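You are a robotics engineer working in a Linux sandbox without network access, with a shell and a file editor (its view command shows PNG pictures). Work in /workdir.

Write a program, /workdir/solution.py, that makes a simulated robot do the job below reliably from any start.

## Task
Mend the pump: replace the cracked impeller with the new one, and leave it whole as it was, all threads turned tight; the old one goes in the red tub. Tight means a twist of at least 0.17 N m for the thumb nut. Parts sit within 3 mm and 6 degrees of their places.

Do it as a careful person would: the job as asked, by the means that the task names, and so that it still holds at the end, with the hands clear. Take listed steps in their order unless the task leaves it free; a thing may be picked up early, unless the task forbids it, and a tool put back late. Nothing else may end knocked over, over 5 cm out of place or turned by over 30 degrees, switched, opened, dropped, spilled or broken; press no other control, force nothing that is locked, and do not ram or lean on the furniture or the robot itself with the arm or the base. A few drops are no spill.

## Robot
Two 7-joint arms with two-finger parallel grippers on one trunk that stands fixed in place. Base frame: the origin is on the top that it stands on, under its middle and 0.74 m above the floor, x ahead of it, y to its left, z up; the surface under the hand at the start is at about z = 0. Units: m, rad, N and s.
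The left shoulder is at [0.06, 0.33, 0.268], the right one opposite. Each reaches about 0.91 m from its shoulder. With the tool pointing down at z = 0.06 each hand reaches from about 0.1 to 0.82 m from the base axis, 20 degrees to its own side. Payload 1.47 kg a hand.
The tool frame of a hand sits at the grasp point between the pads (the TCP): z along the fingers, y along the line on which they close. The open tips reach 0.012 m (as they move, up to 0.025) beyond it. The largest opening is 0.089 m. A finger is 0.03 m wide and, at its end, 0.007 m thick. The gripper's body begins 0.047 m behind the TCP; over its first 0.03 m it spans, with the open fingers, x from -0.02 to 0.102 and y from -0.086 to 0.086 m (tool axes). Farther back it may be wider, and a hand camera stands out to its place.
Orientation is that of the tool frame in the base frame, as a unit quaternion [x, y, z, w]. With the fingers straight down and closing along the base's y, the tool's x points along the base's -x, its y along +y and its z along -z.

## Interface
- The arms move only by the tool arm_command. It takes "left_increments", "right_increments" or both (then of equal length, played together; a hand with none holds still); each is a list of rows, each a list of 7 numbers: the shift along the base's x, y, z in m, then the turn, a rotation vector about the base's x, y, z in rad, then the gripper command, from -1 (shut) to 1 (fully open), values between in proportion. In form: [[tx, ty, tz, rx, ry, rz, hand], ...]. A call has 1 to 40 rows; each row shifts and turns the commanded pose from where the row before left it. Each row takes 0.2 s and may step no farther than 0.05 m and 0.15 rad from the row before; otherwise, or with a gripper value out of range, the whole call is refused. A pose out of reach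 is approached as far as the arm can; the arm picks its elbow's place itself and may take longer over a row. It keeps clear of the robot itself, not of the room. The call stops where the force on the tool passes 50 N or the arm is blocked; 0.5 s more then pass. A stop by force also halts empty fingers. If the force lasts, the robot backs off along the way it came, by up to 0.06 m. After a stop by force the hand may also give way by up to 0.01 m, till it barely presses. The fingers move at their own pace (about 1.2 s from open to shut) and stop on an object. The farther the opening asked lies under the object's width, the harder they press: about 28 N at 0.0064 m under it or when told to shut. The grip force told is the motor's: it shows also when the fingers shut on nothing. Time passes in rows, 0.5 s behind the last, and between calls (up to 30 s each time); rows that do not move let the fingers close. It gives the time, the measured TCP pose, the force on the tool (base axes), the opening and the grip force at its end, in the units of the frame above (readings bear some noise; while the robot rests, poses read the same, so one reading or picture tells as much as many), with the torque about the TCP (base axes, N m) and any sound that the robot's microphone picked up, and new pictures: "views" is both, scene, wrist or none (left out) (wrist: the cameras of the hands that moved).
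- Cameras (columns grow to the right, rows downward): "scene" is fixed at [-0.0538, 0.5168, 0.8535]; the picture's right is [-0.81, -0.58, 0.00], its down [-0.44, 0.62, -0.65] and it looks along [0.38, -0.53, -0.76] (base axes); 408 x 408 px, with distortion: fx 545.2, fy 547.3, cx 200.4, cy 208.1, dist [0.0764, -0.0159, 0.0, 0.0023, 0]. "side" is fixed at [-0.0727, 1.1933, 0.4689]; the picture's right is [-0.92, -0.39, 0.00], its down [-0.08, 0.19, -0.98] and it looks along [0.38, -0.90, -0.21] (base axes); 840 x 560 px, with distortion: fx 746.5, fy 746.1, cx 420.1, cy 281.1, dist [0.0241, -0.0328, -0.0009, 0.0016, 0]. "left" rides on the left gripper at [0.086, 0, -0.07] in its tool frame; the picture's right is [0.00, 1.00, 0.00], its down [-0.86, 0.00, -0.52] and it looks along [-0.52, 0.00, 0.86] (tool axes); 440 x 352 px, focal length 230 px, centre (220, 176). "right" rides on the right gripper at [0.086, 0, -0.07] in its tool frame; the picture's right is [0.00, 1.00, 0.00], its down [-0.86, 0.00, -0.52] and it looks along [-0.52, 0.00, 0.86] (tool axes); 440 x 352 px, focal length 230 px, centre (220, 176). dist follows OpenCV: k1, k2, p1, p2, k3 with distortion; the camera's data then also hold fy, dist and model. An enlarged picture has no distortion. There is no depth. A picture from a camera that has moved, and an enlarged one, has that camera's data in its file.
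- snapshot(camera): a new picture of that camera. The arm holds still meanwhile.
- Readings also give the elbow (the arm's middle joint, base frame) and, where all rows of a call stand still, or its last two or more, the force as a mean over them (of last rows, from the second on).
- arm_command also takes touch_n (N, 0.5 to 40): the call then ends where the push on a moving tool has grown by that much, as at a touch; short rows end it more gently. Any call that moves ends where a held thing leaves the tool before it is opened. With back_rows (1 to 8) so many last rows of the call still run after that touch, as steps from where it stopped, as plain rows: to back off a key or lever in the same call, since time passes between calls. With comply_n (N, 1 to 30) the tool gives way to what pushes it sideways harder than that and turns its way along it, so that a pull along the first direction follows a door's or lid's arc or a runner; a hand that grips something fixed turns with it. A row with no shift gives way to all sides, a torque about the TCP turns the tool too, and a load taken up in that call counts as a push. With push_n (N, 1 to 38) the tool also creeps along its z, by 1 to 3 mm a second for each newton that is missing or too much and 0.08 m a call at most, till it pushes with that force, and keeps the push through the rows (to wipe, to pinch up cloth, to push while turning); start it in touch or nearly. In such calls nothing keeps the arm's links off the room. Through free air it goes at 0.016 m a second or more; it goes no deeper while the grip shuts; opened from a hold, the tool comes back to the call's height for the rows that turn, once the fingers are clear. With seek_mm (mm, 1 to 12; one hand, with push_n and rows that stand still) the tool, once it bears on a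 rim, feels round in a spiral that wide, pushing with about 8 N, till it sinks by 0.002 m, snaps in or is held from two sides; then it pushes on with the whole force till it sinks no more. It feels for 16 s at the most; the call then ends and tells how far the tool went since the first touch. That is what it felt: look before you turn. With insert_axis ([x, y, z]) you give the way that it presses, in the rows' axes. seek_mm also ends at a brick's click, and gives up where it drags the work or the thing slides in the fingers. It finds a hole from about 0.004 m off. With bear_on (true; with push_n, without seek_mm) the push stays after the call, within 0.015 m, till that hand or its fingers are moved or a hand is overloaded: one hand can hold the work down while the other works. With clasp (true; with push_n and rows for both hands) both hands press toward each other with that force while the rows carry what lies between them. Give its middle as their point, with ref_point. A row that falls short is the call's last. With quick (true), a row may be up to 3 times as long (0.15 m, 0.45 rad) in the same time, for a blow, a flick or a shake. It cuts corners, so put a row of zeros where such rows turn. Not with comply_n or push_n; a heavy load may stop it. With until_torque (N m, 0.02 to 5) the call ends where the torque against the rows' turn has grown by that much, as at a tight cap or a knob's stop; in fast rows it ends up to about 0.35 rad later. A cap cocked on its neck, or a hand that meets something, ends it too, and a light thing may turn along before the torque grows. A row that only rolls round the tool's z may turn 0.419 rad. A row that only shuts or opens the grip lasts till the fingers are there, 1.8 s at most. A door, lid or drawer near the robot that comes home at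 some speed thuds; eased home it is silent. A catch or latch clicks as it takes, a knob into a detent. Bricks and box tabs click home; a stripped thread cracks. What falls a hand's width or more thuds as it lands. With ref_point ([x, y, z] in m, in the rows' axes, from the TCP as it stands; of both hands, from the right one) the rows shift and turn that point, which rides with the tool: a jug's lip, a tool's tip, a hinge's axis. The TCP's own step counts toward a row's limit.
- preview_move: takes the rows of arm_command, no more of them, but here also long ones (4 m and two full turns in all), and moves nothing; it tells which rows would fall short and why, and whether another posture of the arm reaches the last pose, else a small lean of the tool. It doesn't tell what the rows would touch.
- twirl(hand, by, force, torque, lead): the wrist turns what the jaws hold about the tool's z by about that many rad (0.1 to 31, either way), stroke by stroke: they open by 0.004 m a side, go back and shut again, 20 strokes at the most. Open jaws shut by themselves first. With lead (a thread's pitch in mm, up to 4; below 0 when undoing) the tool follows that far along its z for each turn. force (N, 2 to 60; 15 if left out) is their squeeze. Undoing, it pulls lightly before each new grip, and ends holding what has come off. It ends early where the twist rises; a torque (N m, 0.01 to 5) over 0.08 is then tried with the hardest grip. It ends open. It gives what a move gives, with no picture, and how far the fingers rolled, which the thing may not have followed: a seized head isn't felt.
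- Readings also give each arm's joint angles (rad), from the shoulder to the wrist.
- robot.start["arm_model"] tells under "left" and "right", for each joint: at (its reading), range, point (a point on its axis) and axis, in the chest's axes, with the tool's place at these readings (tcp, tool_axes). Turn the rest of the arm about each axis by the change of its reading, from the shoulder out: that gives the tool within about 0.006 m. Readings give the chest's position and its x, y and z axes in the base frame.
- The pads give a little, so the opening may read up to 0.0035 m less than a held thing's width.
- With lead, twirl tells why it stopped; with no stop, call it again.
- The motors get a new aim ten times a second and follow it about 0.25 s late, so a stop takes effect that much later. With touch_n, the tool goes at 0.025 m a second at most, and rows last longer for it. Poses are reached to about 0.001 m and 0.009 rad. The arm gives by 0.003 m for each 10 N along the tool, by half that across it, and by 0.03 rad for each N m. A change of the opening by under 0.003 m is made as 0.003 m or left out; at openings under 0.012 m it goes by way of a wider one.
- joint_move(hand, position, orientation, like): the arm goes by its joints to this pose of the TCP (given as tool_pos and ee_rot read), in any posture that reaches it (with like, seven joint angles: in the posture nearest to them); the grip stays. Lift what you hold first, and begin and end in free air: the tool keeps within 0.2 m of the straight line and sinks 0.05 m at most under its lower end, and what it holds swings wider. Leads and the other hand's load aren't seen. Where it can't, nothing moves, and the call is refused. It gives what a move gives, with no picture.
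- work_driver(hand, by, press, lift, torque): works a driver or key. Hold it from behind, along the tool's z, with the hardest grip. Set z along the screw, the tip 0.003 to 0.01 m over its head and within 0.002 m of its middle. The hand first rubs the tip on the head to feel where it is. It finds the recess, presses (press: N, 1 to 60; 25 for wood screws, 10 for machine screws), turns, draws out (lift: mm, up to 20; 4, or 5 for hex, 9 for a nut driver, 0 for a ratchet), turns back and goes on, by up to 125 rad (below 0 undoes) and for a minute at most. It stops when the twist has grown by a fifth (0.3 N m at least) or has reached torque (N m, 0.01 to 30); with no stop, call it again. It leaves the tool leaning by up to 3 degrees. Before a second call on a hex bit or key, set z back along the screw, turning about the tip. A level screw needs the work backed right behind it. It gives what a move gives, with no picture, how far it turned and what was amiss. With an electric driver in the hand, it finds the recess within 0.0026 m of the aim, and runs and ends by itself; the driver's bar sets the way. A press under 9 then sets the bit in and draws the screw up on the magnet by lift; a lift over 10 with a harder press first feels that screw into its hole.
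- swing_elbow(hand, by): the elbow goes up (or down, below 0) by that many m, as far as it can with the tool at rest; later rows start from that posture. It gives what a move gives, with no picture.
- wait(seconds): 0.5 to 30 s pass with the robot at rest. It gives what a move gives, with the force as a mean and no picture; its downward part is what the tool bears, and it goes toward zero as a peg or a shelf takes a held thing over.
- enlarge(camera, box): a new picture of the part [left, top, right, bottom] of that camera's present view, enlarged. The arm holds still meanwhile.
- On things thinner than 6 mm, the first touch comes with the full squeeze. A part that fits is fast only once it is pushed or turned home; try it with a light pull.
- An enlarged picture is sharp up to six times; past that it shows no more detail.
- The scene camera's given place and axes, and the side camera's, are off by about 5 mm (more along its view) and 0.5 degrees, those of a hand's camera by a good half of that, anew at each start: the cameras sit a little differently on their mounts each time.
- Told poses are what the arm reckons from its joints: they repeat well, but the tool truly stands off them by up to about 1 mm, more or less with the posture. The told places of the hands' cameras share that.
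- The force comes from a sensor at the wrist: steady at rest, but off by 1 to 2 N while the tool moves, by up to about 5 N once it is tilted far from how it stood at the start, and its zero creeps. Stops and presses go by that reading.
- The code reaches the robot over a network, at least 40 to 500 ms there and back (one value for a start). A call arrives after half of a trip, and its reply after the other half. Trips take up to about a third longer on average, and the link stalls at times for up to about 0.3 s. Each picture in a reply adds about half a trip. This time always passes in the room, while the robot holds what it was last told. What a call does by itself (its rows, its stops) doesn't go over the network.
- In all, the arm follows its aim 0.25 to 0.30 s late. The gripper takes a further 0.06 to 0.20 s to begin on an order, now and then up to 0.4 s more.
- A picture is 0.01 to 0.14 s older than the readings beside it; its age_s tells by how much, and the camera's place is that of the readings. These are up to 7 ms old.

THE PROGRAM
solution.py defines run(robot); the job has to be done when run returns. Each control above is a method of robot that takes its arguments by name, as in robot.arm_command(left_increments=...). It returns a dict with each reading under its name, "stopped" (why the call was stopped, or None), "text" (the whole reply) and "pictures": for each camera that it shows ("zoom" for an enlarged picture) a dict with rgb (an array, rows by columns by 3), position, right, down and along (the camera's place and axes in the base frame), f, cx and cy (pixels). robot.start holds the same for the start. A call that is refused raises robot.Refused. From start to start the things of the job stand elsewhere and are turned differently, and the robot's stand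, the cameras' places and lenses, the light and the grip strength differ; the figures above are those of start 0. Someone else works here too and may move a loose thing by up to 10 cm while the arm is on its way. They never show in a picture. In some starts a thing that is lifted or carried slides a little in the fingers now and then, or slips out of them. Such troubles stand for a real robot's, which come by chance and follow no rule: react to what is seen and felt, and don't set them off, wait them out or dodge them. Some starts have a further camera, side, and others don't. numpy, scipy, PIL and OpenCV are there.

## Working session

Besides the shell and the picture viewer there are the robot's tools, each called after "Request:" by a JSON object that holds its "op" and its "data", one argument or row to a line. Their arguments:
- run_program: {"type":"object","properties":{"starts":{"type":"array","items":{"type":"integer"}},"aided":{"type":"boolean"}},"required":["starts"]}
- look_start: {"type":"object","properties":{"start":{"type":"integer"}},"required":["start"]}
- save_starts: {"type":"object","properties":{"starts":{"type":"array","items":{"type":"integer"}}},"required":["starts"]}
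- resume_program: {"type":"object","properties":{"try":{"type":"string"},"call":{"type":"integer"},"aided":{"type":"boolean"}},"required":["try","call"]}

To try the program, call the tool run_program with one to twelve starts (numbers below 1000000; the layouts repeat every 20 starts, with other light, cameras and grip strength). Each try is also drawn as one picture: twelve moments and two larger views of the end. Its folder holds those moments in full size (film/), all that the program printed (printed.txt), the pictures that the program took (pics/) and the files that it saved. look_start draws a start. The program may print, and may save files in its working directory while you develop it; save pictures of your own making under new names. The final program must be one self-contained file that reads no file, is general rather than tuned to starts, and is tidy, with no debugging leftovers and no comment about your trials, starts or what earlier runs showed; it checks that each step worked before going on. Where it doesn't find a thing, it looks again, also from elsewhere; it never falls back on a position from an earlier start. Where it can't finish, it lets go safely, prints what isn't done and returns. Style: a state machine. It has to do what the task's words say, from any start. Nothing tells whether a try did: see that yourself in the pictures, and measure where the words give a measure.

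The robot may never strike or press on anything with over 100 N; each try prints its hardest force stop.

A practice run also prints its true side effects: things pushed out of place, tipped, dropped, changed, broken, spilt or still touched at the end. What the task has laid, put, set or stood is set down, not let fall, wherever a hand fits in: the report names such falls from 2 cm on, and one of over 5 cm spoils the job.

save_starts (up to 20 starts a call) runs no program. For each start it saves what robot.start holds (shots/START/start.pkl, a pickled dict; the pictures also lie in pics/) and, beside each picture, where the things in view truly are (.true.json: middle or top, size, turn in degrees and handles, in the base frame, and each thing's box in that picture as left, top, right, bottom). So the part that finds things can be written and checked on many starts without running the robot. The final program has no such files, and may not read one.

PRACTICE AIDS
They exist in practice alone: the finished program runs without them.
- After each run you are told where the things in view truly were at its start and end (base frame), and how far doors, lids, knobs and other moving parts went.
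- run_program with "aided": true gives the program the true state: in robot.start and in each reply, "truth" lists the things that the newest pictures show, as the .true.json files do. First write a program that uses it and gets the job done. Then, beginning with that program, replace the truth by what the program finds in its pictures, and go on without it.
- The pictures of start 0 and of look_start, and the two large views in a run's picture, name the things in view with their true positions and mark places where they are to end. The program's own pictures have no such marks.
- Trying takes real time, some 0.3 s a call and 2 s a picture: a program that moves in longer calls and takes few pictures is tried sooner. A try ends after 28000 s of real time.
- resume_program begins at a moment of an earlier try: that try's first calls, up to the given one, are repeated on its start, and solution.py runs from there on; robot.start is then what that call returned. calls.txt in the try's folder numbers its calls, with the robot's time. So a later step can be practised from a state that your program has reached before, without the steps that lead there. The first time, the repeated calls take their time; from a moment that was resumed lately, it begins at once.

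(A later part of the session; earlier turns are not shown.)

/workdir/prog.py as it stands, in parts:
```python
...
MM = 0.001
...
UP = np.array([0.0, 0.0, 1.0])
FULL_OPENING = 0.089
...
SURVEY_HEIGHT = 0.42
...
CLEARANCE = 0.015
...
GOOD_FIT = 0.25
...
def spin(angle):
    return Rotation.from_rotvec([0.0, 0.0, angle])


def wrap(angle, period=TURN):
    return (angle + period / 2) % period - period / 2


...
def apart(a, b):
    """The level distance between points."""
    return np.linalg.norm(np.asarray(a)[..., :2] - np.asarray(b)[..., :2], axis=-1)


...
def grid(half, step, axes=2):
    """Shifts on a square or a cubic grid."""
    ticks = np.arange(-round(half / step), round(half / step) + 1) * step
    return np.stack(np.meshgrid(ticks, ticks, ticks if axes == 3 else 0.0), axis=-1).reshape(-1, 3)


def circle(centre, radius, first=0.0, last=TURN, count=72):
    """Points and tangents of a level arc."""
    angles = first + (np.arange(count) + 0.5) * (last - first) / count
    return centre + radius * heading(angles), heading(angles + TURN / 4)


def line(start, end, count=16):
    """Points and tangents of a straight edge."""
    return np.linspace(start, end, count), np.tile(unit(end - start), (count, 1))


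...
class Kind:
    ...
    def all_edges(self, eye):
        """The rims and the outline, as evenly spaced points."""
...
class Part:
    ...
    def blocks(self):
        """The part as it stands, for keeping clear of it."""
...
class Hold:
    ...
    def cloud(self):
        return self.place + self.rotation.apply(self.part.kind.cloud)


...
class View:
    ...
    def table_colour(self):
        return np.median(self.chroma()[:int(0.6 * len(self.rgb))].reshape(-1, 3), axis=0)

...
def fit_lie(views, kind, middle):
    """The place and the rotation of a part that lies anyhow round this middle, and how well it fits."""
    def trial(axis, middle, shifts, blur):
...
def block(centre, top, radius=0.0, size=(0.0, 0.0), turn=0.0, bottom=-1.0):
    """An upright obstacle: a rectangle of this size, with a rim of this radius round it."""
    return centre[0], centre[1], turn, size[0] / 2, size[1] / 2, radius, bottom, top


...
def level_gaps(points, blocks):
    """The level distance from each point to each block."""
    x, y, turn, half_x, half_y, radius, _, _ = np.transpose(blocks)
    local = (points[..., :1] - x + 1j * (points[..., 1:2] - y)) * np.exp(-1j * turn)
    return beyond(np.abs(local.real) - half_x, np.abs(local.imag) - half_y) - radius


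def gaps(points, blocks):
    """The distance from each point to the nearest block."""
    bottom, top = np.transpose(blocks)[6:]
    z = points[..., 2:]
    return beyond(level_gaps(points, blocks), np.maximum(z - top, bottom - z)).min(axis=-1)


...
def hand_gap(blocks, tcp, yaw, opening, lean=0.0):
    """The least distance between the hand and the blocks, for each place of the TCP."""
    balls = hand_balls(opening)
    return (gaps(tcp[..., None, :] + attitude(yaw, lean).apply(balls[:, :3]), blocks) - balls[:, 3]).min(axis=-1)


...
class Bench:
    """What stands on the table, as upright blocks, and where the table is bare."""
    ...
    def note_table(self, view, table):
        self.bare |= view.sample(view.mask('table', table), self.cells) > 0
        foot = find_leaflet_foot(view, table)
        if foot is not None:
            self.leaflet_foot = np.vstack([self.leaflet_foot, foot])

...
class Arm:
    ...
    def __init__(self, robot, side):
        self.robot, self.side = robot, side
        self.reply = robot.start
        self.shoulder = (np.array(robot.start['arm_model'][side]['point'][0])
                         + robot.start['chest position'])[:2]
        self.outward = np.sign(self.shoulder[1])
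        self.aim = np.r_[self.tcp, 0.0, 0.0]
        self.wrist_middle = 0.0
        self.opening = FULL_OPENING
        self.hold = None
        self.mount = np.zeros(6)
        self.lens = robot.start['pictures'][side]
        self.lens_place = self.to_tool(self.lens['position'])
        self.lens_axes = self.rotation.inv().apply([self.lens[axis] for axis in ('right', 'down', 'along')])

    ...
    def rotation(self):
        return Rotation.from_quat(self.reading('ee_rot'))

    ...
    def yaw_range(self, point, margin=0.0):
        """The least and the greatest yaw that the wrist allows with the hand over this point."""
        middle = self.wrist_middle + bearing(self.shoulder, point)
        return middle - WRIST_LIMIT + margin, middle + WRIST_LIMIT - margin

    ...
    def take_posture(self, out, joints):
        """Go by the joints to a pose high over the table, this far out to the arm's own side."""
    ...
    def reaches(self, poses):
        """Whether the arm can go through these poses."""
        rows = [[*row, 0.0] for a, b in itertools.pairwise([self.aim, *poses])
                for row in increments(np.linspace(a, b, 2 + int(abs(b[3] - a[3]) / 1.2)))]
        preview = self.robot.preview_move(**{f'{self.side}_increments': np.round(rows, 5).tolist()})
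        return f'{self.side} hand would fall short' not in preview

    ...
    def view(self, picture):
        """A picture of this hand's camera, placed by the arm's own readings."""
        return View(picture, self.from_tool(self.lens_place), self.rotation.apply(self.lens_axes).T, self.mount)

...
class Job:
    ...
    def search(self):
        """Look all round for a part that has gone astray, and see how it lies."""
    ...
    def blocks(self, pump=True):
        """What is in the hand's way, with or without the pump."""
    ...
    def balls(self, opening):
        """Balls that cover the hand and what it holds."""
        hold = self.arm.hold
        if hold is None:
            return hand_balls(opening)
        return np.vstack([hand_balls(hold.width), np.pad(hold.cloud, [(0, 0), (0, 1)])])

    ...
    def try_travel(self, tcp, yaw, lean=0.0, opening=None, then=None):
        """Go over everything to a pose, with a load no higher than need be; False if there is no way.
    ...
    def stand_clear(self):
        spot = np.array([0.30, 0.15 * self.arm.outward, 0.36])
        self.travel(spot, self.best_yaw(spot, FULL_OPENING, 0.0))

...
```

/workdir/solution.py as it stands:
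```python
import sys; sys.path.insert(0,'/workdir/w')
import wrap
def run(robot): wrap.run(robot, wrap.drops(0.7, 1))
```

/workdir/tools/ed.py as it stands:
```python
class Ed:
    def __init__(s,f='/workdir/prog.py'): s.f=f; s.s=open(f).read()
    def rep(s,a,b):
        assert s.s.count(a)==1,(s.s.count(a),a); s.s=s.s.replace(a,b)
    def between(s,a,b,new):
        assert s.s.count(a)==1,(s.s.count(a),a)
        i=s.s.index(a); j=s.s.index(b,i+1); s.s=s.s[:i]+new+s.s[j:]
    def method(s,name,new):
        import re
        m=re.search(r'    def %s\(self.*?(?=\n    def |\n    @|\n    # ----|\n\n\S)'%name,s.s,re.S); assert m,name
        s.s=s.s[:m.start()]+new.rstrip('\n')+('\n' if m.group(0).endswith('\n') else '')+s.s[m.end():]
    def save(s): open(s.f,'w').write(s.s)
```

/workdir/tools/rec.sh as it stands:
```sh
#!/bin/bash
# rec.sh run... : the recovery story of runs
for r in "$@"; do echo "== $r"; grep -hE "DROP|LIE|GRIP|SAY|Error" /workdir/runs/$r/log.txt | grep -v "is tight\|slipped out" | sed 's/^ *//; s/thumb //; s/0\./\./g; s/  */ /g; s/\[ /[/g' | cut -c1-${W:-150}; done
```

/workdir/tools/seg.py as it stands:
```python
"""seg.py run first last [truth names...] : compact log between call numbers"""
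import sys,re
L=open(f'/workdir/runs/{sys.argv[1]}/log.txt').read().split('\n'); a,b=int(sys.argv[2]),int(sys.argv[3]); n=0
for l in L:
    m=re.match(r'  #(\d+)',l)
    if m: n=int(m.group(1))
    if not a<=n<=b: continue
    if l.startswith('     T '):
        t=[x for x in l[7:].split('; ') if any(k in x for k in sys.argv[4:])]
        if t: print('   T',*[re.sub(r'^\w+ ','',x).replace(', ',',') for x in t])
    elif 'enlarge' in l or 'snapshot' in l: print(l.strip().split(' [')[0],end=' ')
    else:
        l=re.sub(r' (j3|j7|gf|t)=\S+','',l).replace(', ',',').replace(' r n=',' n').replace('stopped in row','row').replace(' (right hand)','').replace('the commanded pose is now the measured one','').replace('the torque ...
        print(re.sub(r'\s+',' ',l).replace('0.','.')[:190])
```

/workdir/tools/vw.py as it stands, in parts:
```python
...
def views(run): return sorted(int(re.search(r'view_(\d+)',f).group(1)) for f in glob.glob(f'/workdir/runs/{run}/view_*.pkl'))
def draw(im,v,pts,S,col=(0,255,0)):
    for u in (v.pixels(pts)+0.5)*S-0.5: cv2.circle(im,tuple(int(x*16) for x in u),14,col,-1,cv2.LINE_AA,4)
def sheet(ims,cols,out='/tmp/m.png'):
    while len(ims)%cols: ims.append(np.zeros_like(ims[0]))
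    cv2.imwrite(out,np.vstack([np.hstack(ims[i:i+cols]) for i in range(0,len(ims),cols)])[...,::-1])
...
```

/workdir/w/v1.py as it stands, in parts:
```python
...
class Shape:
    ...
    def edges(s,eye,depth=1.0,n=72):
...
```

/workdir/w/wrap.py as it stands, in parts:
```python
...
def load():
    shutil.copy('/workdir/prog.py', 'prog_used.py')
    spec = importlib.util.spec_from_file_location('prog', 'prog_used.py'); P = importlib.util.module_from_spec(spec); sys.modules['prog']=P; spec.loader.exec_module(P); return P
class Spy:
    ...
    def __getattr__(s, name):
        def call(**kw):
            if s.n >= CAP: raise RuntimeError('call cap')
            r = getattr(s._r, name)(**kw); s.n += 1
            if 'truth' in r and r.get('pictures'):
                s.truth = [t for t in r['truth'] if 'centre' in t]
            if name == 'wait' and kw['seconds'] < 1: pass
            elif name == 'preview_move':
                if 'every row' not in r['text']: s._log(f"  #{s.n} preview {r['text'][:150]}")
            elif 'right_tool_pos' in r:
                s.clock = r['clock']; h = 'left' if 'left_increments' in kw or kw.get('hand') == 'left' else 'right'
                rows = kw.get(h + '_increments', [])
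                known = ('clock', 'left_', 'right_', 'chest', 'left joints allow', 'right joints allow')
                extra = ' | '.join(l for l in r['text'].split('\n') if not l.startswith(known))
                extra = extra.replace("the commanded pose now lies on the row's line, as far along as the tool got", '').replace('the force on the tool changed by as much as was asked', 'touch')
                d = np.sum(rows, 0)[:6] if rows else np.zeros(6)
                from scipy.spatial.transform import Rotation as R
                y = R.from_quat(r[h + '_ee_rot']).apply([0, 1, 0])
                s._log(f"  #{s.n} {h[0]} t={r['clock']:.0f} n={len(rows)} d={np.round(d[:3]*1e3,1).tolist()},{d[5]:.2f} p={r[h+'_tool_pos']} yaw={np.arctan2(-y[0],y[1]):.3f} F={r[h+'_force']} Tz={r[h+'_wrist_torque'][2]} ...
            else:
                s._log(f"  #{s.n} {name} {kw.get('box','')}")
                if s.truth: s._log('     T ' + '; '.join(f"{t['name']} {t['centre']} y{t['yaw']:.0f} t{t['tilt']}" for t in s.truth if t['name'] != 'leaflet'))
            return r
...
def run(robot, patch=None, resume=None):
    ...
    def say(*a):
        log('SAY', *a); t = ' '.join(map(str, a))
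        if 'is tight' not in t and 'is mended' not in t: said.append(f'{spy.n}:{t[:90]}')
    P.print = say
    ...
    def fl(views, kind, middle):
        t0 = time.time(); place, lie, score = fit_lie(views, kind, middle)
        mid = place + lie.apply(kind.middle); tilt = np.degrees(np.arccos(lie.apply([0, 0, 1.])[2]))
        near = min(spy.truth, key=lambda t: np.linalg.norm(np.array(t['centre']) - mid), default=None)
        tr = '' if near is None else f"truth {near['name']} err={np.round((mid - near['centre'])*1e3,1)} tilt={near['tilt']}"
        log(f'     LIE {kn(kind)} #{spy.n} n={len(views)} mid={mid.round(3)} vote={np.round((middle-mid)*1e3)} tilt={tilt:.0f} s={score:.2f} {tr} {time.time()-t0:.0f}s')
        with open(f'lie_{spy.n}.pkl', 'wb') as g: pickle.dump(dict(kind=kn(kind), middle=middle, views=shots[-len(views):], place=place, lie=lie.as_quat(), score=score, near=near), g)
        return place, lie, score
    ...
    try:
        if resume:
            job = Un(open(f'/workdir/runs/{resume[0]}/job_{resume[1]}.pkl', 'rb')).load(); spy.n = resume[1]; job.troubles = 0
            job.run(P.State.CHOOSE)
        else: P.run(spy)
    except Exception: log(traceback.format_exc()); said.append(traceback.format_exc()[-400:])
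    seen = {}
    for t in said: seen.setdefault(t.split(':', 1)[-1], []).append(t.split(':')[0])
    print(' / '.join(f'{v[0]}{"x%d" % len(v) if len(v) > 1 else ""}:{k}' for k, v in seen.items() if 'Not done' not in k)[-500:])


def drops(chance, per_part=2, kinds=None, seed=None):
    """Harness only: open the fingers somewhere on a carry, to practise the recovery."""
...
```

```bash
cd /workdir && W=190 tools/rec.sh 039_start23
```

```text
== 039_start23
DROP nut 3 #148 at [.233 -.002 .161]
LIE NUT #170 n=3 mid=[.171 -.011 .01 ] vote=[1. . -2.] tilt=6 s=.62 truth nut err=[.6 -.1 .7] tilt=0 3s
DROP cover #196 at [.278 .03 .18 ]
LIE COVER #220 n=3 mid=[.356 -.075 .025] vote=[-15. 2. -3.] tilt=127 s=.40 truth pump cover err=[1.5 -12.6 5.2] tilt=125 5s
GRIP right #220 None
GRIP right #220 None
SAY RETRIEVE: no hand can get at the cover
LIE COVER #239 n=3 mid=[.356 -.073 .024] vote=[-15. 3. -6.] tilt=127 s=.36 truth pump cover err=[.9 -11.4 4.1] tilt=125 5s
GRIP right #243 cost=.45 yaw=-3.29 lean=-10>75 w=70 tcp=[.343 -.071 .052]
SAY SEARCH: the arm was stopped: stopped in row 21 (right hand): the force on the tool passed its limit at 52 N (the readings are from after the stop); the commanded pose is now the measured
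LIE COVER #314 n=3 mid=[.565 -.313 .024] vote=[-8. 3. -22.] tilt=3 s=.41 truth pump cover err=[5.8 -11.8 1.4] tilt=0 4s
DROP cracked impeller #361 at [.296 -.084 .177]
LIE IMPELLER #385 n=3 mid=[.397 -.075 -.008] vote=[-7. -1. 18.] tilt=127 s=.25 truth nut err=[5.6 9.7 -16.7] tilt=0 4s
GRIP right #385 None
GRIP right #385 None
SAY RETRIEVE: no hand can get at the cracked impeller
LIE IMPELLER #409 n=3 mid=[.394 -.089 .002] vote=[-3. 4. 9.] tilt=161 s=.24 truth nut err=[3. -4.2 -7.2] tilt=0 4s
LIE IMPELLER #427 n=3 mid=[.294 -.081 .018] vote=[1. 2. -12.] tilt=0 s=.61 truth cracked impeller err=[. -.2 .4] tilt=0 3s
DROP new impeller #495 at [.274 .05 .178]
LIE IMPELLER #517 n=3 mid=[.29 .05 .099] vote=[-9. -1. 2.] tilt=56 s=.58 truth new impeller err=[-.4 .7 .5] tilt=55 3s
GRIP right #521 cost=.15 yaw=-.04 lean=10>-45 w=16 tcp=[.3 .049 .126]
LIE IMPELLER #568 n=3 mid=[.186 -.073 .018] vote=[-5. . -16.] tilt=1 s=.50 truth new impeller err=[. -.3 .2] tilt=0 3s
DROP inlet plate #631 at [.291 -.026 .169]
LIE PLATE #666 n=3 mid=[.153 .062 .176] vote=[-9. -14. 2.] tilt=40 s=.13 truth new impeller err=[-121.1 12.2 87.6] tilt=0 4s
LIE PLATE #679 n=3 mid=[.302 -.058 .01 ] vote=[-1. -2. .] tilt=174 s=.53 truth inlet plate err=[.6 -.3 -3.3] tilt=180 4s
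GRIP right #683 cost=.63 yaw=-4.47 lean=-40>75 w=68 tcp=[.303 -.065 .028]
LIE PLATE #722 n=3 mid=[.501 -.481 -.002] vote=[-7. 1. -.] tilt=164 s=.38 truth inlet plate err=[.6 1.8 -14.9] tilt=0 4s
GRIP right #722 None
GRIP right #722 None
SAY RETRIEVE: no hand can get at the inlet plate
LIE PLATE #741 n=3 mid=[.5 -.483 .012] vote=[-3. 1. -6.] tilt=2 s=.62 truth inlet plate err=[.2 -.2 -.7] tilt=0 4s
SAY The pump is mended and the cracked impeller is in the tub.
```

```bash
cd /workdir && python3 tools/seg.py 039_start23 238 286 cover | cut -c1-210
```

```text
#239 enlarge    T cover [0.355,-0.062,0.02] y-153 t125
 LIE COVER #239 n=3 mid=[ .356 -.073 .024] vote=[-15. 3. -6.] tilt=127 s=.36 truth pump cover err=[ .9 -11.4 4.1] tilt=125 5s
STATE RETRIEVE cover #239
 #241 n8 d=[29.7,127.6,.0],.96 p=[.3503,-.0719,.2052] yaw=2.997 F=[.1,.0,-.4] Tz=-.01 o=.0861 
 #242 n2 d=[.0,.0,.0],.00 p=[.3504,-.0725,.2048] yaw=2.997 F=[.1,.2,-.5] Tz=.0 o=.0861 
 #243 n3 d=[.0,.0,-113.9],.00 p=[.3504,-.0727,.0915] yaw=2.993 F=[.3,-.3,-.3] Tz=-.01 o=.0861 
 GRIP right #243 cost=.45 yaw=-3.29 lean=-10>75 w=70 tcp=[ .343 -.071 .052]
 #244 n14 d=[-6.9,1.0,-39.4],.00 p=[.3431,-.072,.052] yaw=2.995 F=[.0,.2,-.3] Tz=.0 o=.0861 
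 #245 n2 d=[.0,.0,.0],.00 p=[.3431,-.0719,.0523] yaw=2.995 F=[-.1,.1,.0] Tz=.01 o=.0708 
 #246 n2 d=[.0,.0,8.0],.00 p=[.3437,-.0714,.06] yaw=2.995 F=[.0,-.2,-.9] Tz=-.01 o=.0708 
 #247 n8 d=[6.9,-1.0,39.4],.00 p=[.35,-.0724,.0988] yaw=2.995 F=[.0,-.1,-1.2] Tz=-.01 o=.0708 
STATE SET_ASIDE cover #247
 #249 n3 d=[.0,.0,4.9],.00 p=[.3501,-.0727,.1403] yaw=2.993 F=[-.1,-.3,-1.1] Tz=-.01 o=.0708 
 #250 n2 d=[.0,.0,.0],.00 p=[.3507,-.073,.1403] yaw=2.993 F=[.0,.3,-.7] Tz=-.01 o=.0708 
 #251 n7 d=[84.5,-102.0,.0],.39 p=[.4354,-.1752,.1399] yaw=-2.899 F=[-.1,.2,-1.1] Tz=-.01 o=.0708 
 #252 n2 d=[.0,.0,4.0],.00 p=[.4345,-.1744,.18] yaw=-2.899 F=[.2,.1,-.9] Tz=-.01 o=.0708 
 #253 n6 d=[72.5,-87.3,.0],.34 p=[.5078,-.2624,.1795] yaw=-2.555 F=[.0,.1,-.7] Tz=.0 o=.0708 
 #254 n2 d=[.0,.0,-4.0],.00 p=[.5073,-.261,.1401] yaw=-2.553 F=[-.2,.1,-.7] Tz=-.01 o=.0708 
 #255 n4 d=[48.3,-58.3,.0],.23 p=[.5558,-.3209,.1403] yaw=-2.336 F=[.1,.1,-.5] Tz=-.01 o=.0708 
 #256 n9 d=[.0,.0,.0],.00 p=[.5558,-.3197,.1403] yaw=-2.333 F=[-.1,.0,-1.0] Tz=-.03 o=.0708 
 #257 n2 d=[.0,.0,-4.0],.00 p=[.5553,-.3197,.0995] yaw=-2.333 F=[-.2,.1,-.5] Tz=-.03 o=.0708 
 #258 n2 d=[.0,.0,.0],.00 p=[.5561,-.3205,.1001] yaw=-2.337 F=[.0,.3,-.5] Tz=-.04 o=.0708 
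 #259 n1 d=[.0,.0,-13.3],.00 p=[.555,-.3197,.0866] yaw=-2.336 F=[-.1,.1,-.7] Tz=-.03 o=.0708 
 #260 n8 d=[.0,.0,-38.0],.00 p=[.5557,-.32,.0487] yaw=-2.336 F=[-.1,.1,-.5] Tz=-.03 o=.0708 
 #261 n24 d=[.0,.0,-47.0],.00 p=[.5559,-.3201,.0338] yaw=-2.335 F=[-.1,.0,.6] Tz=-.07 o=.0708 row 10: touch; 
 #262 n4 d=[.0,.0,.0],.00 p=[.5559,-.3202,.0338] yaw=-2.334 F=[-.2,.2,.1] Tz=-.05 o=.0867 
 #263 n3 d=[.0,.0,4.0],.00 p=[.5557,-.32,.074] yaw=-2.335 F=[.0,.0,-.2] Tz=-.01 o=.0867 
 #265 n8 d=[.0,.0,286.2],.00 p=[.5555,-.3196,.36] yaw=-2.335 F=[-.1,.3,-.3] Tz=-.06 o=.0867 
 #266 n10 d=[.0,.0,.0],.00 p=[.5557,-.3204,.3603] yaw=-2.333 F=[-.1,.1,-.5] Tz=-.01 o=.0867 
 #267 n17 d=[-255.0,17.0,.0],2.34 p=[.3001,-.1503,.3603] yaw=.010 F=[-.1,.1,-.5] Tz=.0 o=.0867 
 #268 l n=0 d=[.0,.0,.0],.00 p=[.2997,.4999,.42] yaw=-.002 F=[-.3,-.5,.3] Tz=.0 o=.0887 
 #269 n0 d=[.0,.0,.0],.00 p=[.2996,.0002,.4202] yaw=-.002 F=[-.4,.1,-.5] Tz=-.01 o=.0867 
STATE SEARCH cover #269
 #271 n40 d=[279.2,-28.2,.0],-5.36 p=[.5799,-.28,.4198] yaw=.918 F=[.1,-.1,-.7] Tz=-.02 o=.0867 
 #272 n1 d=[7.2,-7.2,.0],-.14 p=[.5862,-.2878,.4205] yaw=.784 F=[.0,.1,-.5] Tz=.0 o=.0867 
 #273 n5 d=[.0,.0,-17.0],.00 p=[.5866,-.2874,.2496] yaw=.786 F=[.0,.0,-.6] Tz=.0 o=.0867 
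#275 snapshot    T cover [0.559,-0.301,0.023] y21 t0
 #277 n36 d=[13.6,-72.6,.0],4.82 p=[.5994,-.3604,.2499] yaw=-.677 F=[-.1,.1,-.4] Tz=-.01 o=.06 
 #278 n2 d=[.0,.0,-45.0],.00 p=[.6004,-.3604,.2057] yaw=-.681 F=[.0,.0,-.6] Tz=-.01 o=.06 
#280 enlarge    T cover [0.559,-0.301,0.023] y21 t0
 #282 n26 d=[8.0,.0,.0],-3.52 p=[.6476,-.3349,.1997] yaw=-3.134 F=[-.7,-.5,-1.4] Tz=.01 o=.06 stops so far: 1,the hardest at 52 N | row 21: the force on the tool passed its limit at 52 N (th
SAY SEARCH: the arm was stopped: row 21: the force on the tool passed its limit at 52 N (the readings are from after the stop); 
STATE RECOVER cover #282
 #283 n0 d=[.0,.0,.0],.00 p=[.6478,-.3347,.2008] yaw=-3.141 F=[.1,-.1,-.2] Tz=.0 o=.06 stops so far: 1,the hardest at 52 N
 #285 n4 d=[.0,.0,4.0],.00 p=[.6477,-.3346,.2409] yaw=-3.141 F=[.1,-.2,-.7] Tz=-.01 o=.06 stops so far: 1,the hardest at 52 N
 #286 n1 d=[.0,.0,.0],.01 p=[.6454,-.3328,.2438] yaw=-3.134 F=[-17.1,1.8,2.2] Tz=.03 o=.06 stops so far: 1,the hardest at 52 N
STATE SEARCH cover #286
```

```bash
cd /workdir && python3 - <<'E'
import sys,pickle; sys.path[:0]=['/workdir','/workdir/tools']
import numpy as np, cv2, vw
ims=[]
for s in range(20):
    st=pickle.load(open(f'shots/{s}/start.pkl','rb')); p=st['pictures']['scene']
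    # rectify the scene picture onto the table plane
    x,y=np.meshgrid(np.arange(1.0,-0.2,-0.005),np.arange(0.7,-0.9,-0.005),indexing='ij')
    pts=np.dstack([x,y,0*x])-p['position']; ax=np.array([p['right'],p['down'],p['along']]).T; l=pts@ax
    u=l[...,:2]/np.maximum(l[...,2:],1e-3); d=p.get('dist',[0]*5); r2=(u**2).sum(-1,keepdims=True); u=u*(1+d[0]*np.minimum(r2,1))*p['f']+[p['cx'],p['cy']]
    im=cv2.remap(np.asarray(p['rgb'],np.uint8),u.astype(np.float32),None,cv2.INTER_LINEAR)
    for xx in (0.6,0.7,0.8): cv2.line(im,(0,int((1.0-xx)/.005)),(319,int((1.0-xx)/.005)),(255,0,255),1)
    cv2.putText(im,str(s),(4,230),0,0.6,(255,255,0),2); ims.append(cv2.resize(im,(256,192),interpolation=cv2.INTER_AREA))
vw.sheet(ims,5)
E
```

```text
(no output)
```

View /tmp/m.png

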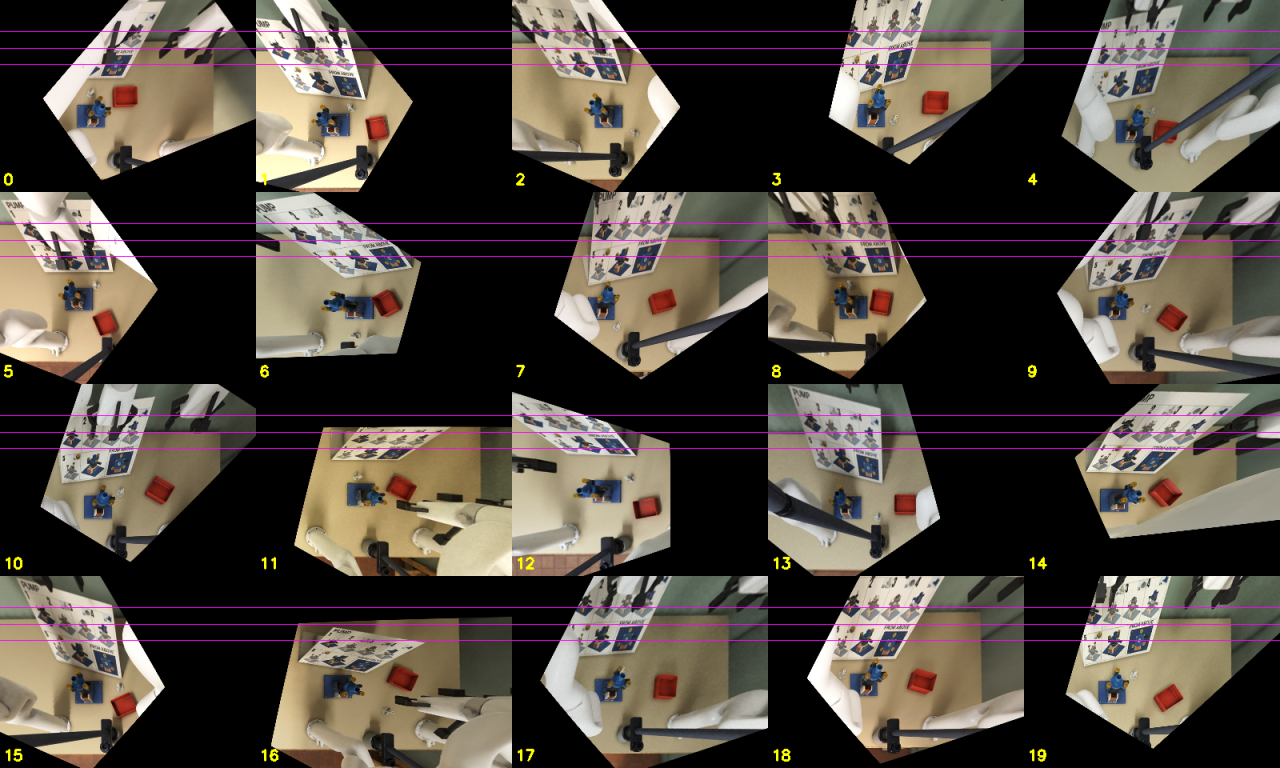

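```bash
cd /workdir && cat > tools/lie.py <<'E'
"""lie.py run n [run n ...] : refit and draw the inspections"""
import sys,pickle,time; sys.path[:0]=['/workdir','/workdir/tools']
import numpy as np, cv2, prog as P, vw
from scipy.spatial.transform import Rotation as R
def load(run,n):
    d=pickle.load(open(f'/workdir/runs/{run}/lie_{n}.pkl','rb')); return d,[vw.view(run,k) for k in d['views']]
def pic(v,kind,place,lie,W=256):
    S=W/v.rgb.shape[1]; im=cv2.resize(v.rgb.astype(np.uint8),None,fx=S,fy=S,interpolation=cv2.INTER_AREA)
    vw.draw(im,v,place+lie.apply(kind.all_edges(lie.inv().apply(v.eye-place))[0]),S); return cv2.resize(im,(W,int(W*.8)))
if __name__=='__main__':
    ims=[]
    for a in sys.argv[1:]:
        if 'start' in a: run=a; continue
        d,vs=load(run,int(a)); row=[pic(v,getattr(P,d['kind']),d['place'],R.from_quat(d['lie']),212) for v in vs]
        ims+=row+[0*row[0]]*(3-len(row))
    vw.sheet(ims,6)
E
python3 tools/lie.py 039_start23 220 314 385 722 666 517 && python3 - <<'E'
import pickle,cv2,numpy as np
a=cv2.imread('/tmp/m.png'); ims=[cv2.resize(np.asarray(pickle.load(open(f'/workdir/shots/{s}/start.pkl','rb'))['pictures']['scene']['rgb'],np.uint8)[...,::-1],(318,318)) for s in (0,3,10,19)]
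cv2.imwrite('/tmp/m.png',np.vstack([a,np.hstack(ims)]))
E
```

```text
(no output)
```

View /tmp/m.png

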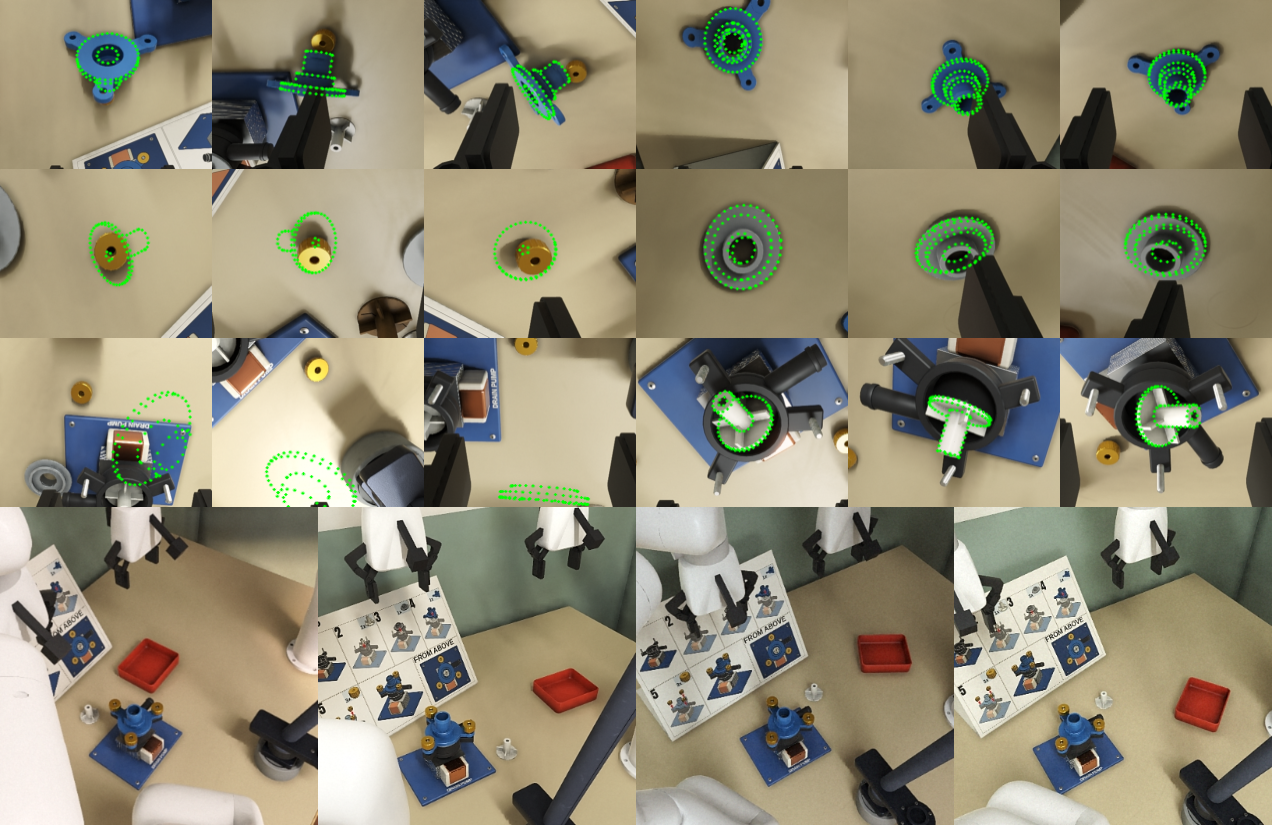

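```bash
cd /workdir && cat > /tmp/e3.py <<'E'
import sys; sys.path.insert(0,'tools')
from ed import Ed
e=Ed()
e.rep("        self.middle = -self.height / 2 * UP\n","")
e.between("        if marks:\n            self.cloud","        cells = np.round",'''        if marks:
            self.cloud = np.vstack([self.cloud, marks[0][::2], marks[0][::2] * [1, 1, 0] - self.height * UP])
        self.radius = apart(self.cloud, UP).max()
        self.middle = np.average(self.cloud[:, 2], weights=apart(self.cloud, UP)) * UP
''')
e.rep("[(kind.middle[2], kind.height)] if slant > 0.97","[(-kind.height / 2, kind.height)] if slant > 0.97")
e.rep("""            count += len(points)
        return gain.max()""","""            count += len(points)
        sunk = -(place[2] + rotation.apply(kind.cloud)[:, 2].min() + shifts[:, 2])
        gain -= count * np.maximum(sunk - blur - 1 * MM, 0) / 0.02
        return gain.max()""")
e.rep("trial(axis, middle, grid(3 * step, step, axes=3), 0.8 * step) for axis in axes","trial(axis, middle, grid(3 * step, step, axes=3) * [1, 1, 1.5], 0.8 * step) for axis in axes")
e.rep("""    def tall_blocks(self):
        \"\"\"The robot itself, and the leaflet that leans back from its foot.\"\"\"
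        if not len(self.leaflet_foot):
            return list(self.robot_blocks)
""","""    def wall_blocks(self):
        \"\"\"Walls may stand right behind the table's far and right edges.\"\"\"
        far = self.cells[self.bare.sum(axis=1) > 20, 0, 0].max(initial=0.6)
        right = self.cells[0, self.bare.sum(axis=0) > 20, 1].min(initial=-0.5)
        return [block((far + 0.49, 0), 2.0, size=(1, 3)), block((0, right - 0.49), 2.0, size=(3, 1))]

    def leaflet_blocks(self):
        \"\"\"The leaflet leans back from its foot.\"\"\"
        if not len(self.leaflet_foot):
            return []
""")
e.rep("""        return self.robot_blocks + [
            block(origin + spin(turn).apply([0.45 * z + 0.01, (seen.min() + seen.max()) / 2, 0]),
                  z + 0.015, 0.016, (0, width), turn) for z in np.arange(0.0, 0.27, 0.028)]
""","""        return [block(origin + spin(turn).apply([0.45 * z + 0.01, (seen.min() + seen.max()) / 2, 0]),
                      z + 0.015, 0.016, (0, width), turn) for z in np.arange(0.0, 0.27, 0.028)]

    def tall_blocks(self):
        return self.robot_blocks + self.wall_blocks() + self.leaflet_blocks()
""")
e.rep("""    near = level_gaps(centres, blocks) < balls[:, 3:] + CLEARANCE
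    under = np.where(near, np.array(blocks)[:, 7] + CLEARANCE, 0.0).max(axis=1)
""","""    tops = np.array(blocks)[:, 7]
    near = level_gaps(centres, blocks) < balls[:, 3:] + CLEARANCE * (tops < SURVEY_HEIGHT)
    under = np.where(near, tops + CLEARANCE, 0.0).max(axis=1)
""")
e.rep("""        blocks = [found for found in self.blocks() if found[-1] < SURVEY_HEIGHT]
""","""        blocks = [found for found in self.blocks() if found not in self.bench.robot_blocks[2:]]
""")
e.rep("""                if arm.reaches(route + ([] if then is None else [np.r_[then, yaw, lean]])):
""","""                onward = [] if then is None else [np.r_[then, yaw, lean]]
                if np.array(route)[:, 2].max() < 0.6 and arm.reaches(route + onward):
""")
e.rep("""        return np.min([reach - 0.26, 0.62 - reach, other - 0.24, points[..., 0] - 0.13], axis=0) > -slack
""","""        margins = [reach - 0.26, 0.62 - reach, other - 0.24, points[..., 0] - 0.13,
                   gaps(points, self.bench.wall_blocks()) - 0.15]
        return np.min(margins, axis=0) > -slack
""")
e.rep("0.11 if hold.makeshift else 0.055","0.09 if hold.makeshift else 0.055")
e.between("        if self.arm.aim[2] < 0.3:\n            self.stand_clear()","        self.arm = arm\n        arm.take",'''        if self.arm.aim[2] < 0.3 or arm is self.left:
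            self.stand_clear()
        if arm is self.right:
            self.left.take_posture(0.50, [0.9, -1.0, -0.7, 1.9, -0.6, 2.0, -2.9])
''')
e.rep("spot = np.array([0.30, 0.15 * self.arm.outward, 0.36])","spot = np.array([0.36, 0.28 * self.arm.outward, 0.38])")
e.rep("""                if (abs(right) < 0.55 * ahead and -0.5 * ahead < down < 0.15 * ahead""","""                if (abs(right) < 0.22 * ahead and -0.5 * ahead < down < 0.2 * ahead""")
e.rep("and hand_gap(blocks, tcp, yaw, 0.06) > 0.02):","and hand_gap(blocks, tcp, yaw, FULL_OPENING) > 0.02):")
e.rep("self.try_travel(tcp, yaw, opening=0.06)","self.try_travel(tcp, yaw, opening=FULL_OPENING)")
e.rep("np.linspace(*arm.yaw_range(tcp, margin=0.3), 14)","np.linspace(*arm.yaw_range(tcp, margin=0.3), 20)")
e.rep("other known parts of that colour left out","other known parts of a like colour left out")
e.rep("and other.colour == part.colour:","and {other.colour, part.colour} in ({part.colour}, {'brass', 'brown'}):")
e.rep("""        if score > GOOD_FIT:
            part.place, part.lie = place, lie
        return score > GOOD_FIT
""","""        if score > FAIR_FIT:
            part.place, part.lie = place, lie
        return score > FAIR_FIT
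""")
e.rep("SURE_FIT = 0.5\n","FAIR_FIT = 0.32\nSURE_FIT = 0.5\n")
e.save()
E
python3 /tmp/e3.py && cat > tools/refit.py <<'E'
"""refit.py runprefix... : refit all saved inspections"""
import sys,glob,re,os; sys.path[:0]=['/workdir','/workdir/tools']
import numpy as np, prog as P, lie as L
for pre in sys.argv[1:]:
  for f in sorted(glob.glob(f'/workdir/runs/{pre}*/lie_*.pkl'),key=lambda f:(f.split('/')[-2],int(re.search(r'lie_(\d+)',f).group(1)))):
    run=f.split('/')[-2]; n=int(re.search(r'lie_(\d+)',f).group(1)); d,vs=L.load(run,n); k=getattr(P,d['kind'])
    place,lie,s=P.fit_lie(vs,k,d['middle']); mid=place+lie.apply([0,0,-k.height/2]); t=d['near']
    print(run[:3]+run[9:],n,d['kind'][:3],f"s={s:.2f} was {d['score']:.2f} tilt={np.degrees(np.arccos(lie.apply([0,0,1.])[2])):.0f}/{t['tilt']} {t['name'][-8:]}",np.round((mid-t['centre'])*1e3).astype(int),'vote',np.round((d['middle']-place-lie.apply(k.middle))*1e3).astype(int))
E
python3 tools/refit.py 039; python3 - <<'E'
import sys; sys.path[:0]=['/workdir','/workdir/tools']
import prog as P, numpy as np, vw, glob, os
for r in sorted(glob.glob('runs/03[569]*')):
    r=os.path.basename(r); ns=vw.views(r); b=P.Bench([]); t=vw.view(r,ns[0]).table_colour()
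    for n in ns[:2]: b.note_table(vw.view(r,n),t)
    w=b.wall_blocks(); print(r[9:],round(w[0][0]-.49,3),round(w[1][1]+.49,3),end='; ')
E
```

```text
03923 170 NUT s=0.62 was 0.62 tilt=6/0 humb nut [0 0 0] vote [ 1  0 -1]
03923 220 COV s=0.24 was 0.40 tilt=61/125 mp cover [-26 -10  25] vote [  0   0 -15]
03923 239 COV s=0.20 was 0.36 tilt=132/125 mp cover [ -5 -19  13] vote [  2   7 -25]
03923 314 COV s=0.41 was 0.41 tilt=3/0 mp cover [  5 -12   2] vote [-6  4 -7]
03923 385 IMP s=0.19 was 0.25 tilt=56/0 humb nut [ -2 -13  19] vote [ -4   4 -11]
03923 409 IMP s=0.23 was 0.24 tilt=38/0 humb nut [10 -5 23] vote [ -5  -1 -12]
03923 427 IMP s=0.61 was 0.61 tilt=1/0 impeller [1 0 0] vote [1 1 0]
03923 517 IMP s=0.58 was 0.58 tilt=56/55 impeller [0 0 0] vote [ 1 -1  9]
03923 568 IMP s=0.50 was 0.50 tilt=1/0 impeller [0 0 0] vote [-4  0 -4]
03923 666 PLA s=0.13 was 0.13 tilt=40/0 impeller [-121   12   88] vote [ -9 -10   5]
03923 679 PLA s=0.55 was 0.53 tilt=177/180 et plate [ 0  0 -2] vote [ 0 -2 -6]
03923 722 PLA s=0.57 was 0.38 tilt=2/0 et plate [0 0 0] vote [ -7   3 -10]
03923 741 PLA s=0.63 was 0.62 tilt=2/0 et plate [0 0 0] vote [-3  1 -2]
11 0.695 -0.6; 2 0.695 -0.6; 3 0.695 -0.6; 5 0.695 -0.6; 0 0.695 -0.6; 1 0.695 -0.6; 10 0.695 -0.6; 12 0.695 -0.6; 13 0.69 -0.555; 4 0.64 -0.6; 6 0.695 -0.6; 7 0.695 -0.6; 8 0.695 -0.6; 9 0.695 -0.6; 23 0.695 -0.6; 
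```

```bash
cd /workdir && python3 - <<'E'
import sys; sys.path.insert(0,'tools')
from ed import Ed
e=Ed()
e.between("        self.cloud = np.vstack([circle(z * UP","        if marks:\n",'''        self.body = np.vstack([circle(z * UP, r, count=36)[0] for r, low, high in self.walls
                               for z in np.linspace(low, high, 3)])
        self.cloud = self.body
''')
e.rep("self.cloud = np.vstack([self.cloud, marks[0][::2]","self.cloud = np.vstack([self.body, marks[0][::2]")
e.rep("np.average(self.cloud[:, 2], weights=apart(self.cloud, UP)) * UP","np.average(self.body[:, 2], weights=apart(self.body, UP)) * UP")
e.rep("rotation.apply(kind.cloud)[:, 2].min() + shifts","rotation.apply(kind.body)[:, 2].min() + shifts")
e.save()
E
python3 tools/refit.py 039 | grep -v "^03923 \(170\|427\|666\|741\)"; python3 -c "
import prog as P
print([round(k.middle[2]*1e3) for k in (P.NUT,P.COVER,P.PLATE,P.IMPELLER)])"
cat > w/sol_drop.py <<'E'
import sys; sys.path.insert(0,'/workdir/w')
import wrap
def run(robot): wrap.run(robot, wrap.drops(0.8, 2))
E
cp w/sol_drop.py solution.py; sed -i "s/\[-500:\])/[-160:])/" w/wrap.py; python3 - <<'E'
import sys; sys.path.insert(0,'/workdir/tools')
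from ed import Ed
e=Ed('/workdir/w/wrap.py')
e.rep("mid = place + lie.apply(kind.middle);","mid = place + lie.apply([0, 0, -kind.height / 2]);")
e.rep("vote={np.round((middle-mid)*1e3)}","vote={np.round((middle-place-lie.apply(kind.middle))*1e3)}")
e.rep("if 'is tight' not in t and 'is mended' not in t:","if 'is tight' not in t and 'is mended' not in t and 'slipped out' not in t:")
e.save()
E
```

```text
03923 220 COV s=0.40 was 0.40 tilt=127/125 mp cover [  1 -13   5] vote [-6  1 -9]
03923 239 COV s=0.36 was 0.36 tilt=126/125 mp cover [  1 -11   5] vote [ -7   2 -13]
03923 314 COV s=0.41 was 0.41 tilt=2/0 mp cover [  6 -12   2] vote [ -7   3 -12]
03923 385 IMP s=0.19 was 0.25 tilt=56/0 humb nut [ -2 -13  19] vote [ -4   4 -11]
03923 409 IMP s=0.23 was 0.24 tilt=38/0 humb nut [10 -5 23] vote [ -5  -1 -12]
03923 517 IMP s=0.58 was 0.58 tilt=56/55 impeller [-1  0  0] vote [ 1 -1  9]
03923 568 IMP s=0.50 was 0.50 tilt=1/0 impeller [0 0 0] vote [-4  0 -4]
03923 679 PLA s=0.55 was 0.53 tilt=177/180 et plate [ 0  0 -2] vote [ 0 -2 -6]
03923 722 PLA s=0.57 was 0.38 tilt=2/0 et plate [0 0 0] vote [ -7   3 -10]
[-10, -34, -17, -30]
```

Request:
{"op": "run_program", "data": {
  "starts": [1,4,8],
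  "aided": true
}}

```text
start 1: the program ran to its end; ended at 579 s after 317 calls; force stops 0; side effects: none; picture: runs/040_start1/film.png
truly, at the start (base frame, m): new impeller middle [0.327, 0.104, 0.018], turned -119.0 degrees; inlet plate middle [0.224, 0.2, 0.097], turned -90.0 degrees; pump cover middle [0.237, 0.2, 0.116], turned -90.0 degrees; thumb nut middle [0.276, 0.2, 0.11], turned -90.0 degrees; thumb nut middle [0.198, 0.245, 0.11], turned -90.0 degrees; thumb nut middle [0.198, 0.155, 0.11], turned -90.0 degrees; red tub top [0.194, -0.056, 0.004], turned -170.0 degrees; leaflet middle [0.497, 0.212, 0.133], turned -96.0 degrees; red tub middle [0.194, -0.056, 0.018], turned -170.0 degrees
truly, at the end (base frame, m): new impeller middle [0.327, 0.104, 0.018], turned -119.0 degrees; inlet plate middle [0.224, 0.2, 0.097], turned -90.0 degrees; pump cover middle [0.237, 0.2, 0.116], turned -90.0 degrees; thumb nut middle [0.156, 0.054, 0.009], turned 99.0 degrees; thumb nut middle [0.507, -0.408, 0.012], turned -8.0 degrees; thumb nut middle [0.198, 0.155, 0.11], turned -90.0 degrees; red tub top [0.194, -0.063, 0.004], turned -171.0 degrees
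 (forearm  / 227x3:RECOVER: the arm was stopped: stopped in row 2 (right hand): the arm was blocked; the comm / 317:Not finished: the thumb nut 2 was not found.

start 4: the program ran to its end; ended at 535 s after 278 calls; force stops 0; side effects: none; picture: runs/040_start4/film.png
truly, at the start (base frame, m): new impeller middle [0.285, -0.082, 0.018], turned -108.0 degrees; inlet plate middle [0.174, 0.05, 0.097], turned -90.0 degrees; pump cover middle [0.187, 0.05, 0.116], turned -90.0 degrees; thumb nut middle [0.226, 0.05, 0.11], turned -90.0 degrees; thumb nut middle [0.148, 0.095, 0.11], turned -90.0 degrees; thumb nut middle [0.148, 0.005, 0.11], turned -90.0 degrees; red tub top [0.159, -0.164, 0.004], turned -98.0 degrees; leaflet middle [0.462, 0.122, 0.133], turned -80.0 degrees; red tub middle [0.159, -0.164, 0.018], turned -98.0 degrees
truly, at the end (base frame, m): new impeller middle [0.285, -0.082, 0.018], turned -108.0 degrees; inlet plate middle [0.174, 0.05, 0.097], turned -90.0 degrees; pump cover middle [0.187, 0.05, 0.116], turned -90.0 degrees; thumb nut middle [0.264, 0.199, 0.009], turned 17.0 degrees; thumb nut middle [0.174, 0.156, 0.009], turned 8.0 degrees; thumb nut middle [0.338, -0.209, 0.012], turned 95.0 degrees; red tub top [0.159, -0.164, 0.004], turned -98.0 degrees; red tub middle [0.159, -0.164, 0.018], turned -98.0 degrees
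229:RETRIEVE: the fingers did not close on the thumb nut 3 / 278:Not finished: there is no room on the table for the thumb nut 3.

start 8: the program ran to its end; ended at 1362 s after 754 calls; force stops 0; side effects: none; picture: runs/040_start8/film.png
truly, at the start (base frame, m): new impeller middle [0.407, 0.16, 0.018], turned 168.0 degrees; inlet plate middle [0.274, 0.15, 0.097], turned -90.0 degrees; pump cover middle [0.287, 0.15, 0.116], turned -90.0 degrees; thumb nut middle [0.326, 0.15, 0.11], turned -90.0 degrees; thumb nut middle [0.248, 0.195, 0.11], turned -90.0 degrees; thumb nut middle [0.248, 0.105, 0.11], turned -90.0 degrees; cracked impeller middle [0.274, 0.15, 0.088], turned -90.0 degrees; red tub top [0.291, -0.026, 0.004], turned -11.0 degrees; red tub middle [0.291, -0.026, 0.018], turned -11.0 degrees; leaflet middle [0.565, 0.091, 0.133], turned -88.0 degrees
truly, at the end (base frame, m): new impeller middle [0.407, 0.16, 0.018], turned 168.0 degrees; inlet plate middle [0.274, 0.15, 0.097], turned -90.0 degrees; pump cover middle [0.287, 0.15, 0.116], turned -90.0 degrees; thumb nut middle [0.485, -0.163, 0.012], turned -54.0 degrees; thumb nut middle [0.248, 0.195, 0.11], turned -90.0 degrees; thumb nut middle [0.248, 0.105, 0.11], turned -90.0 degrees; red tub top [0.291, -0.026, 0.004], turned -11.0 degrees
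121x34:RETRIEVE: no hand can get at the thumb nut 1 / 754:Not finished: too many steps went wrong.
```

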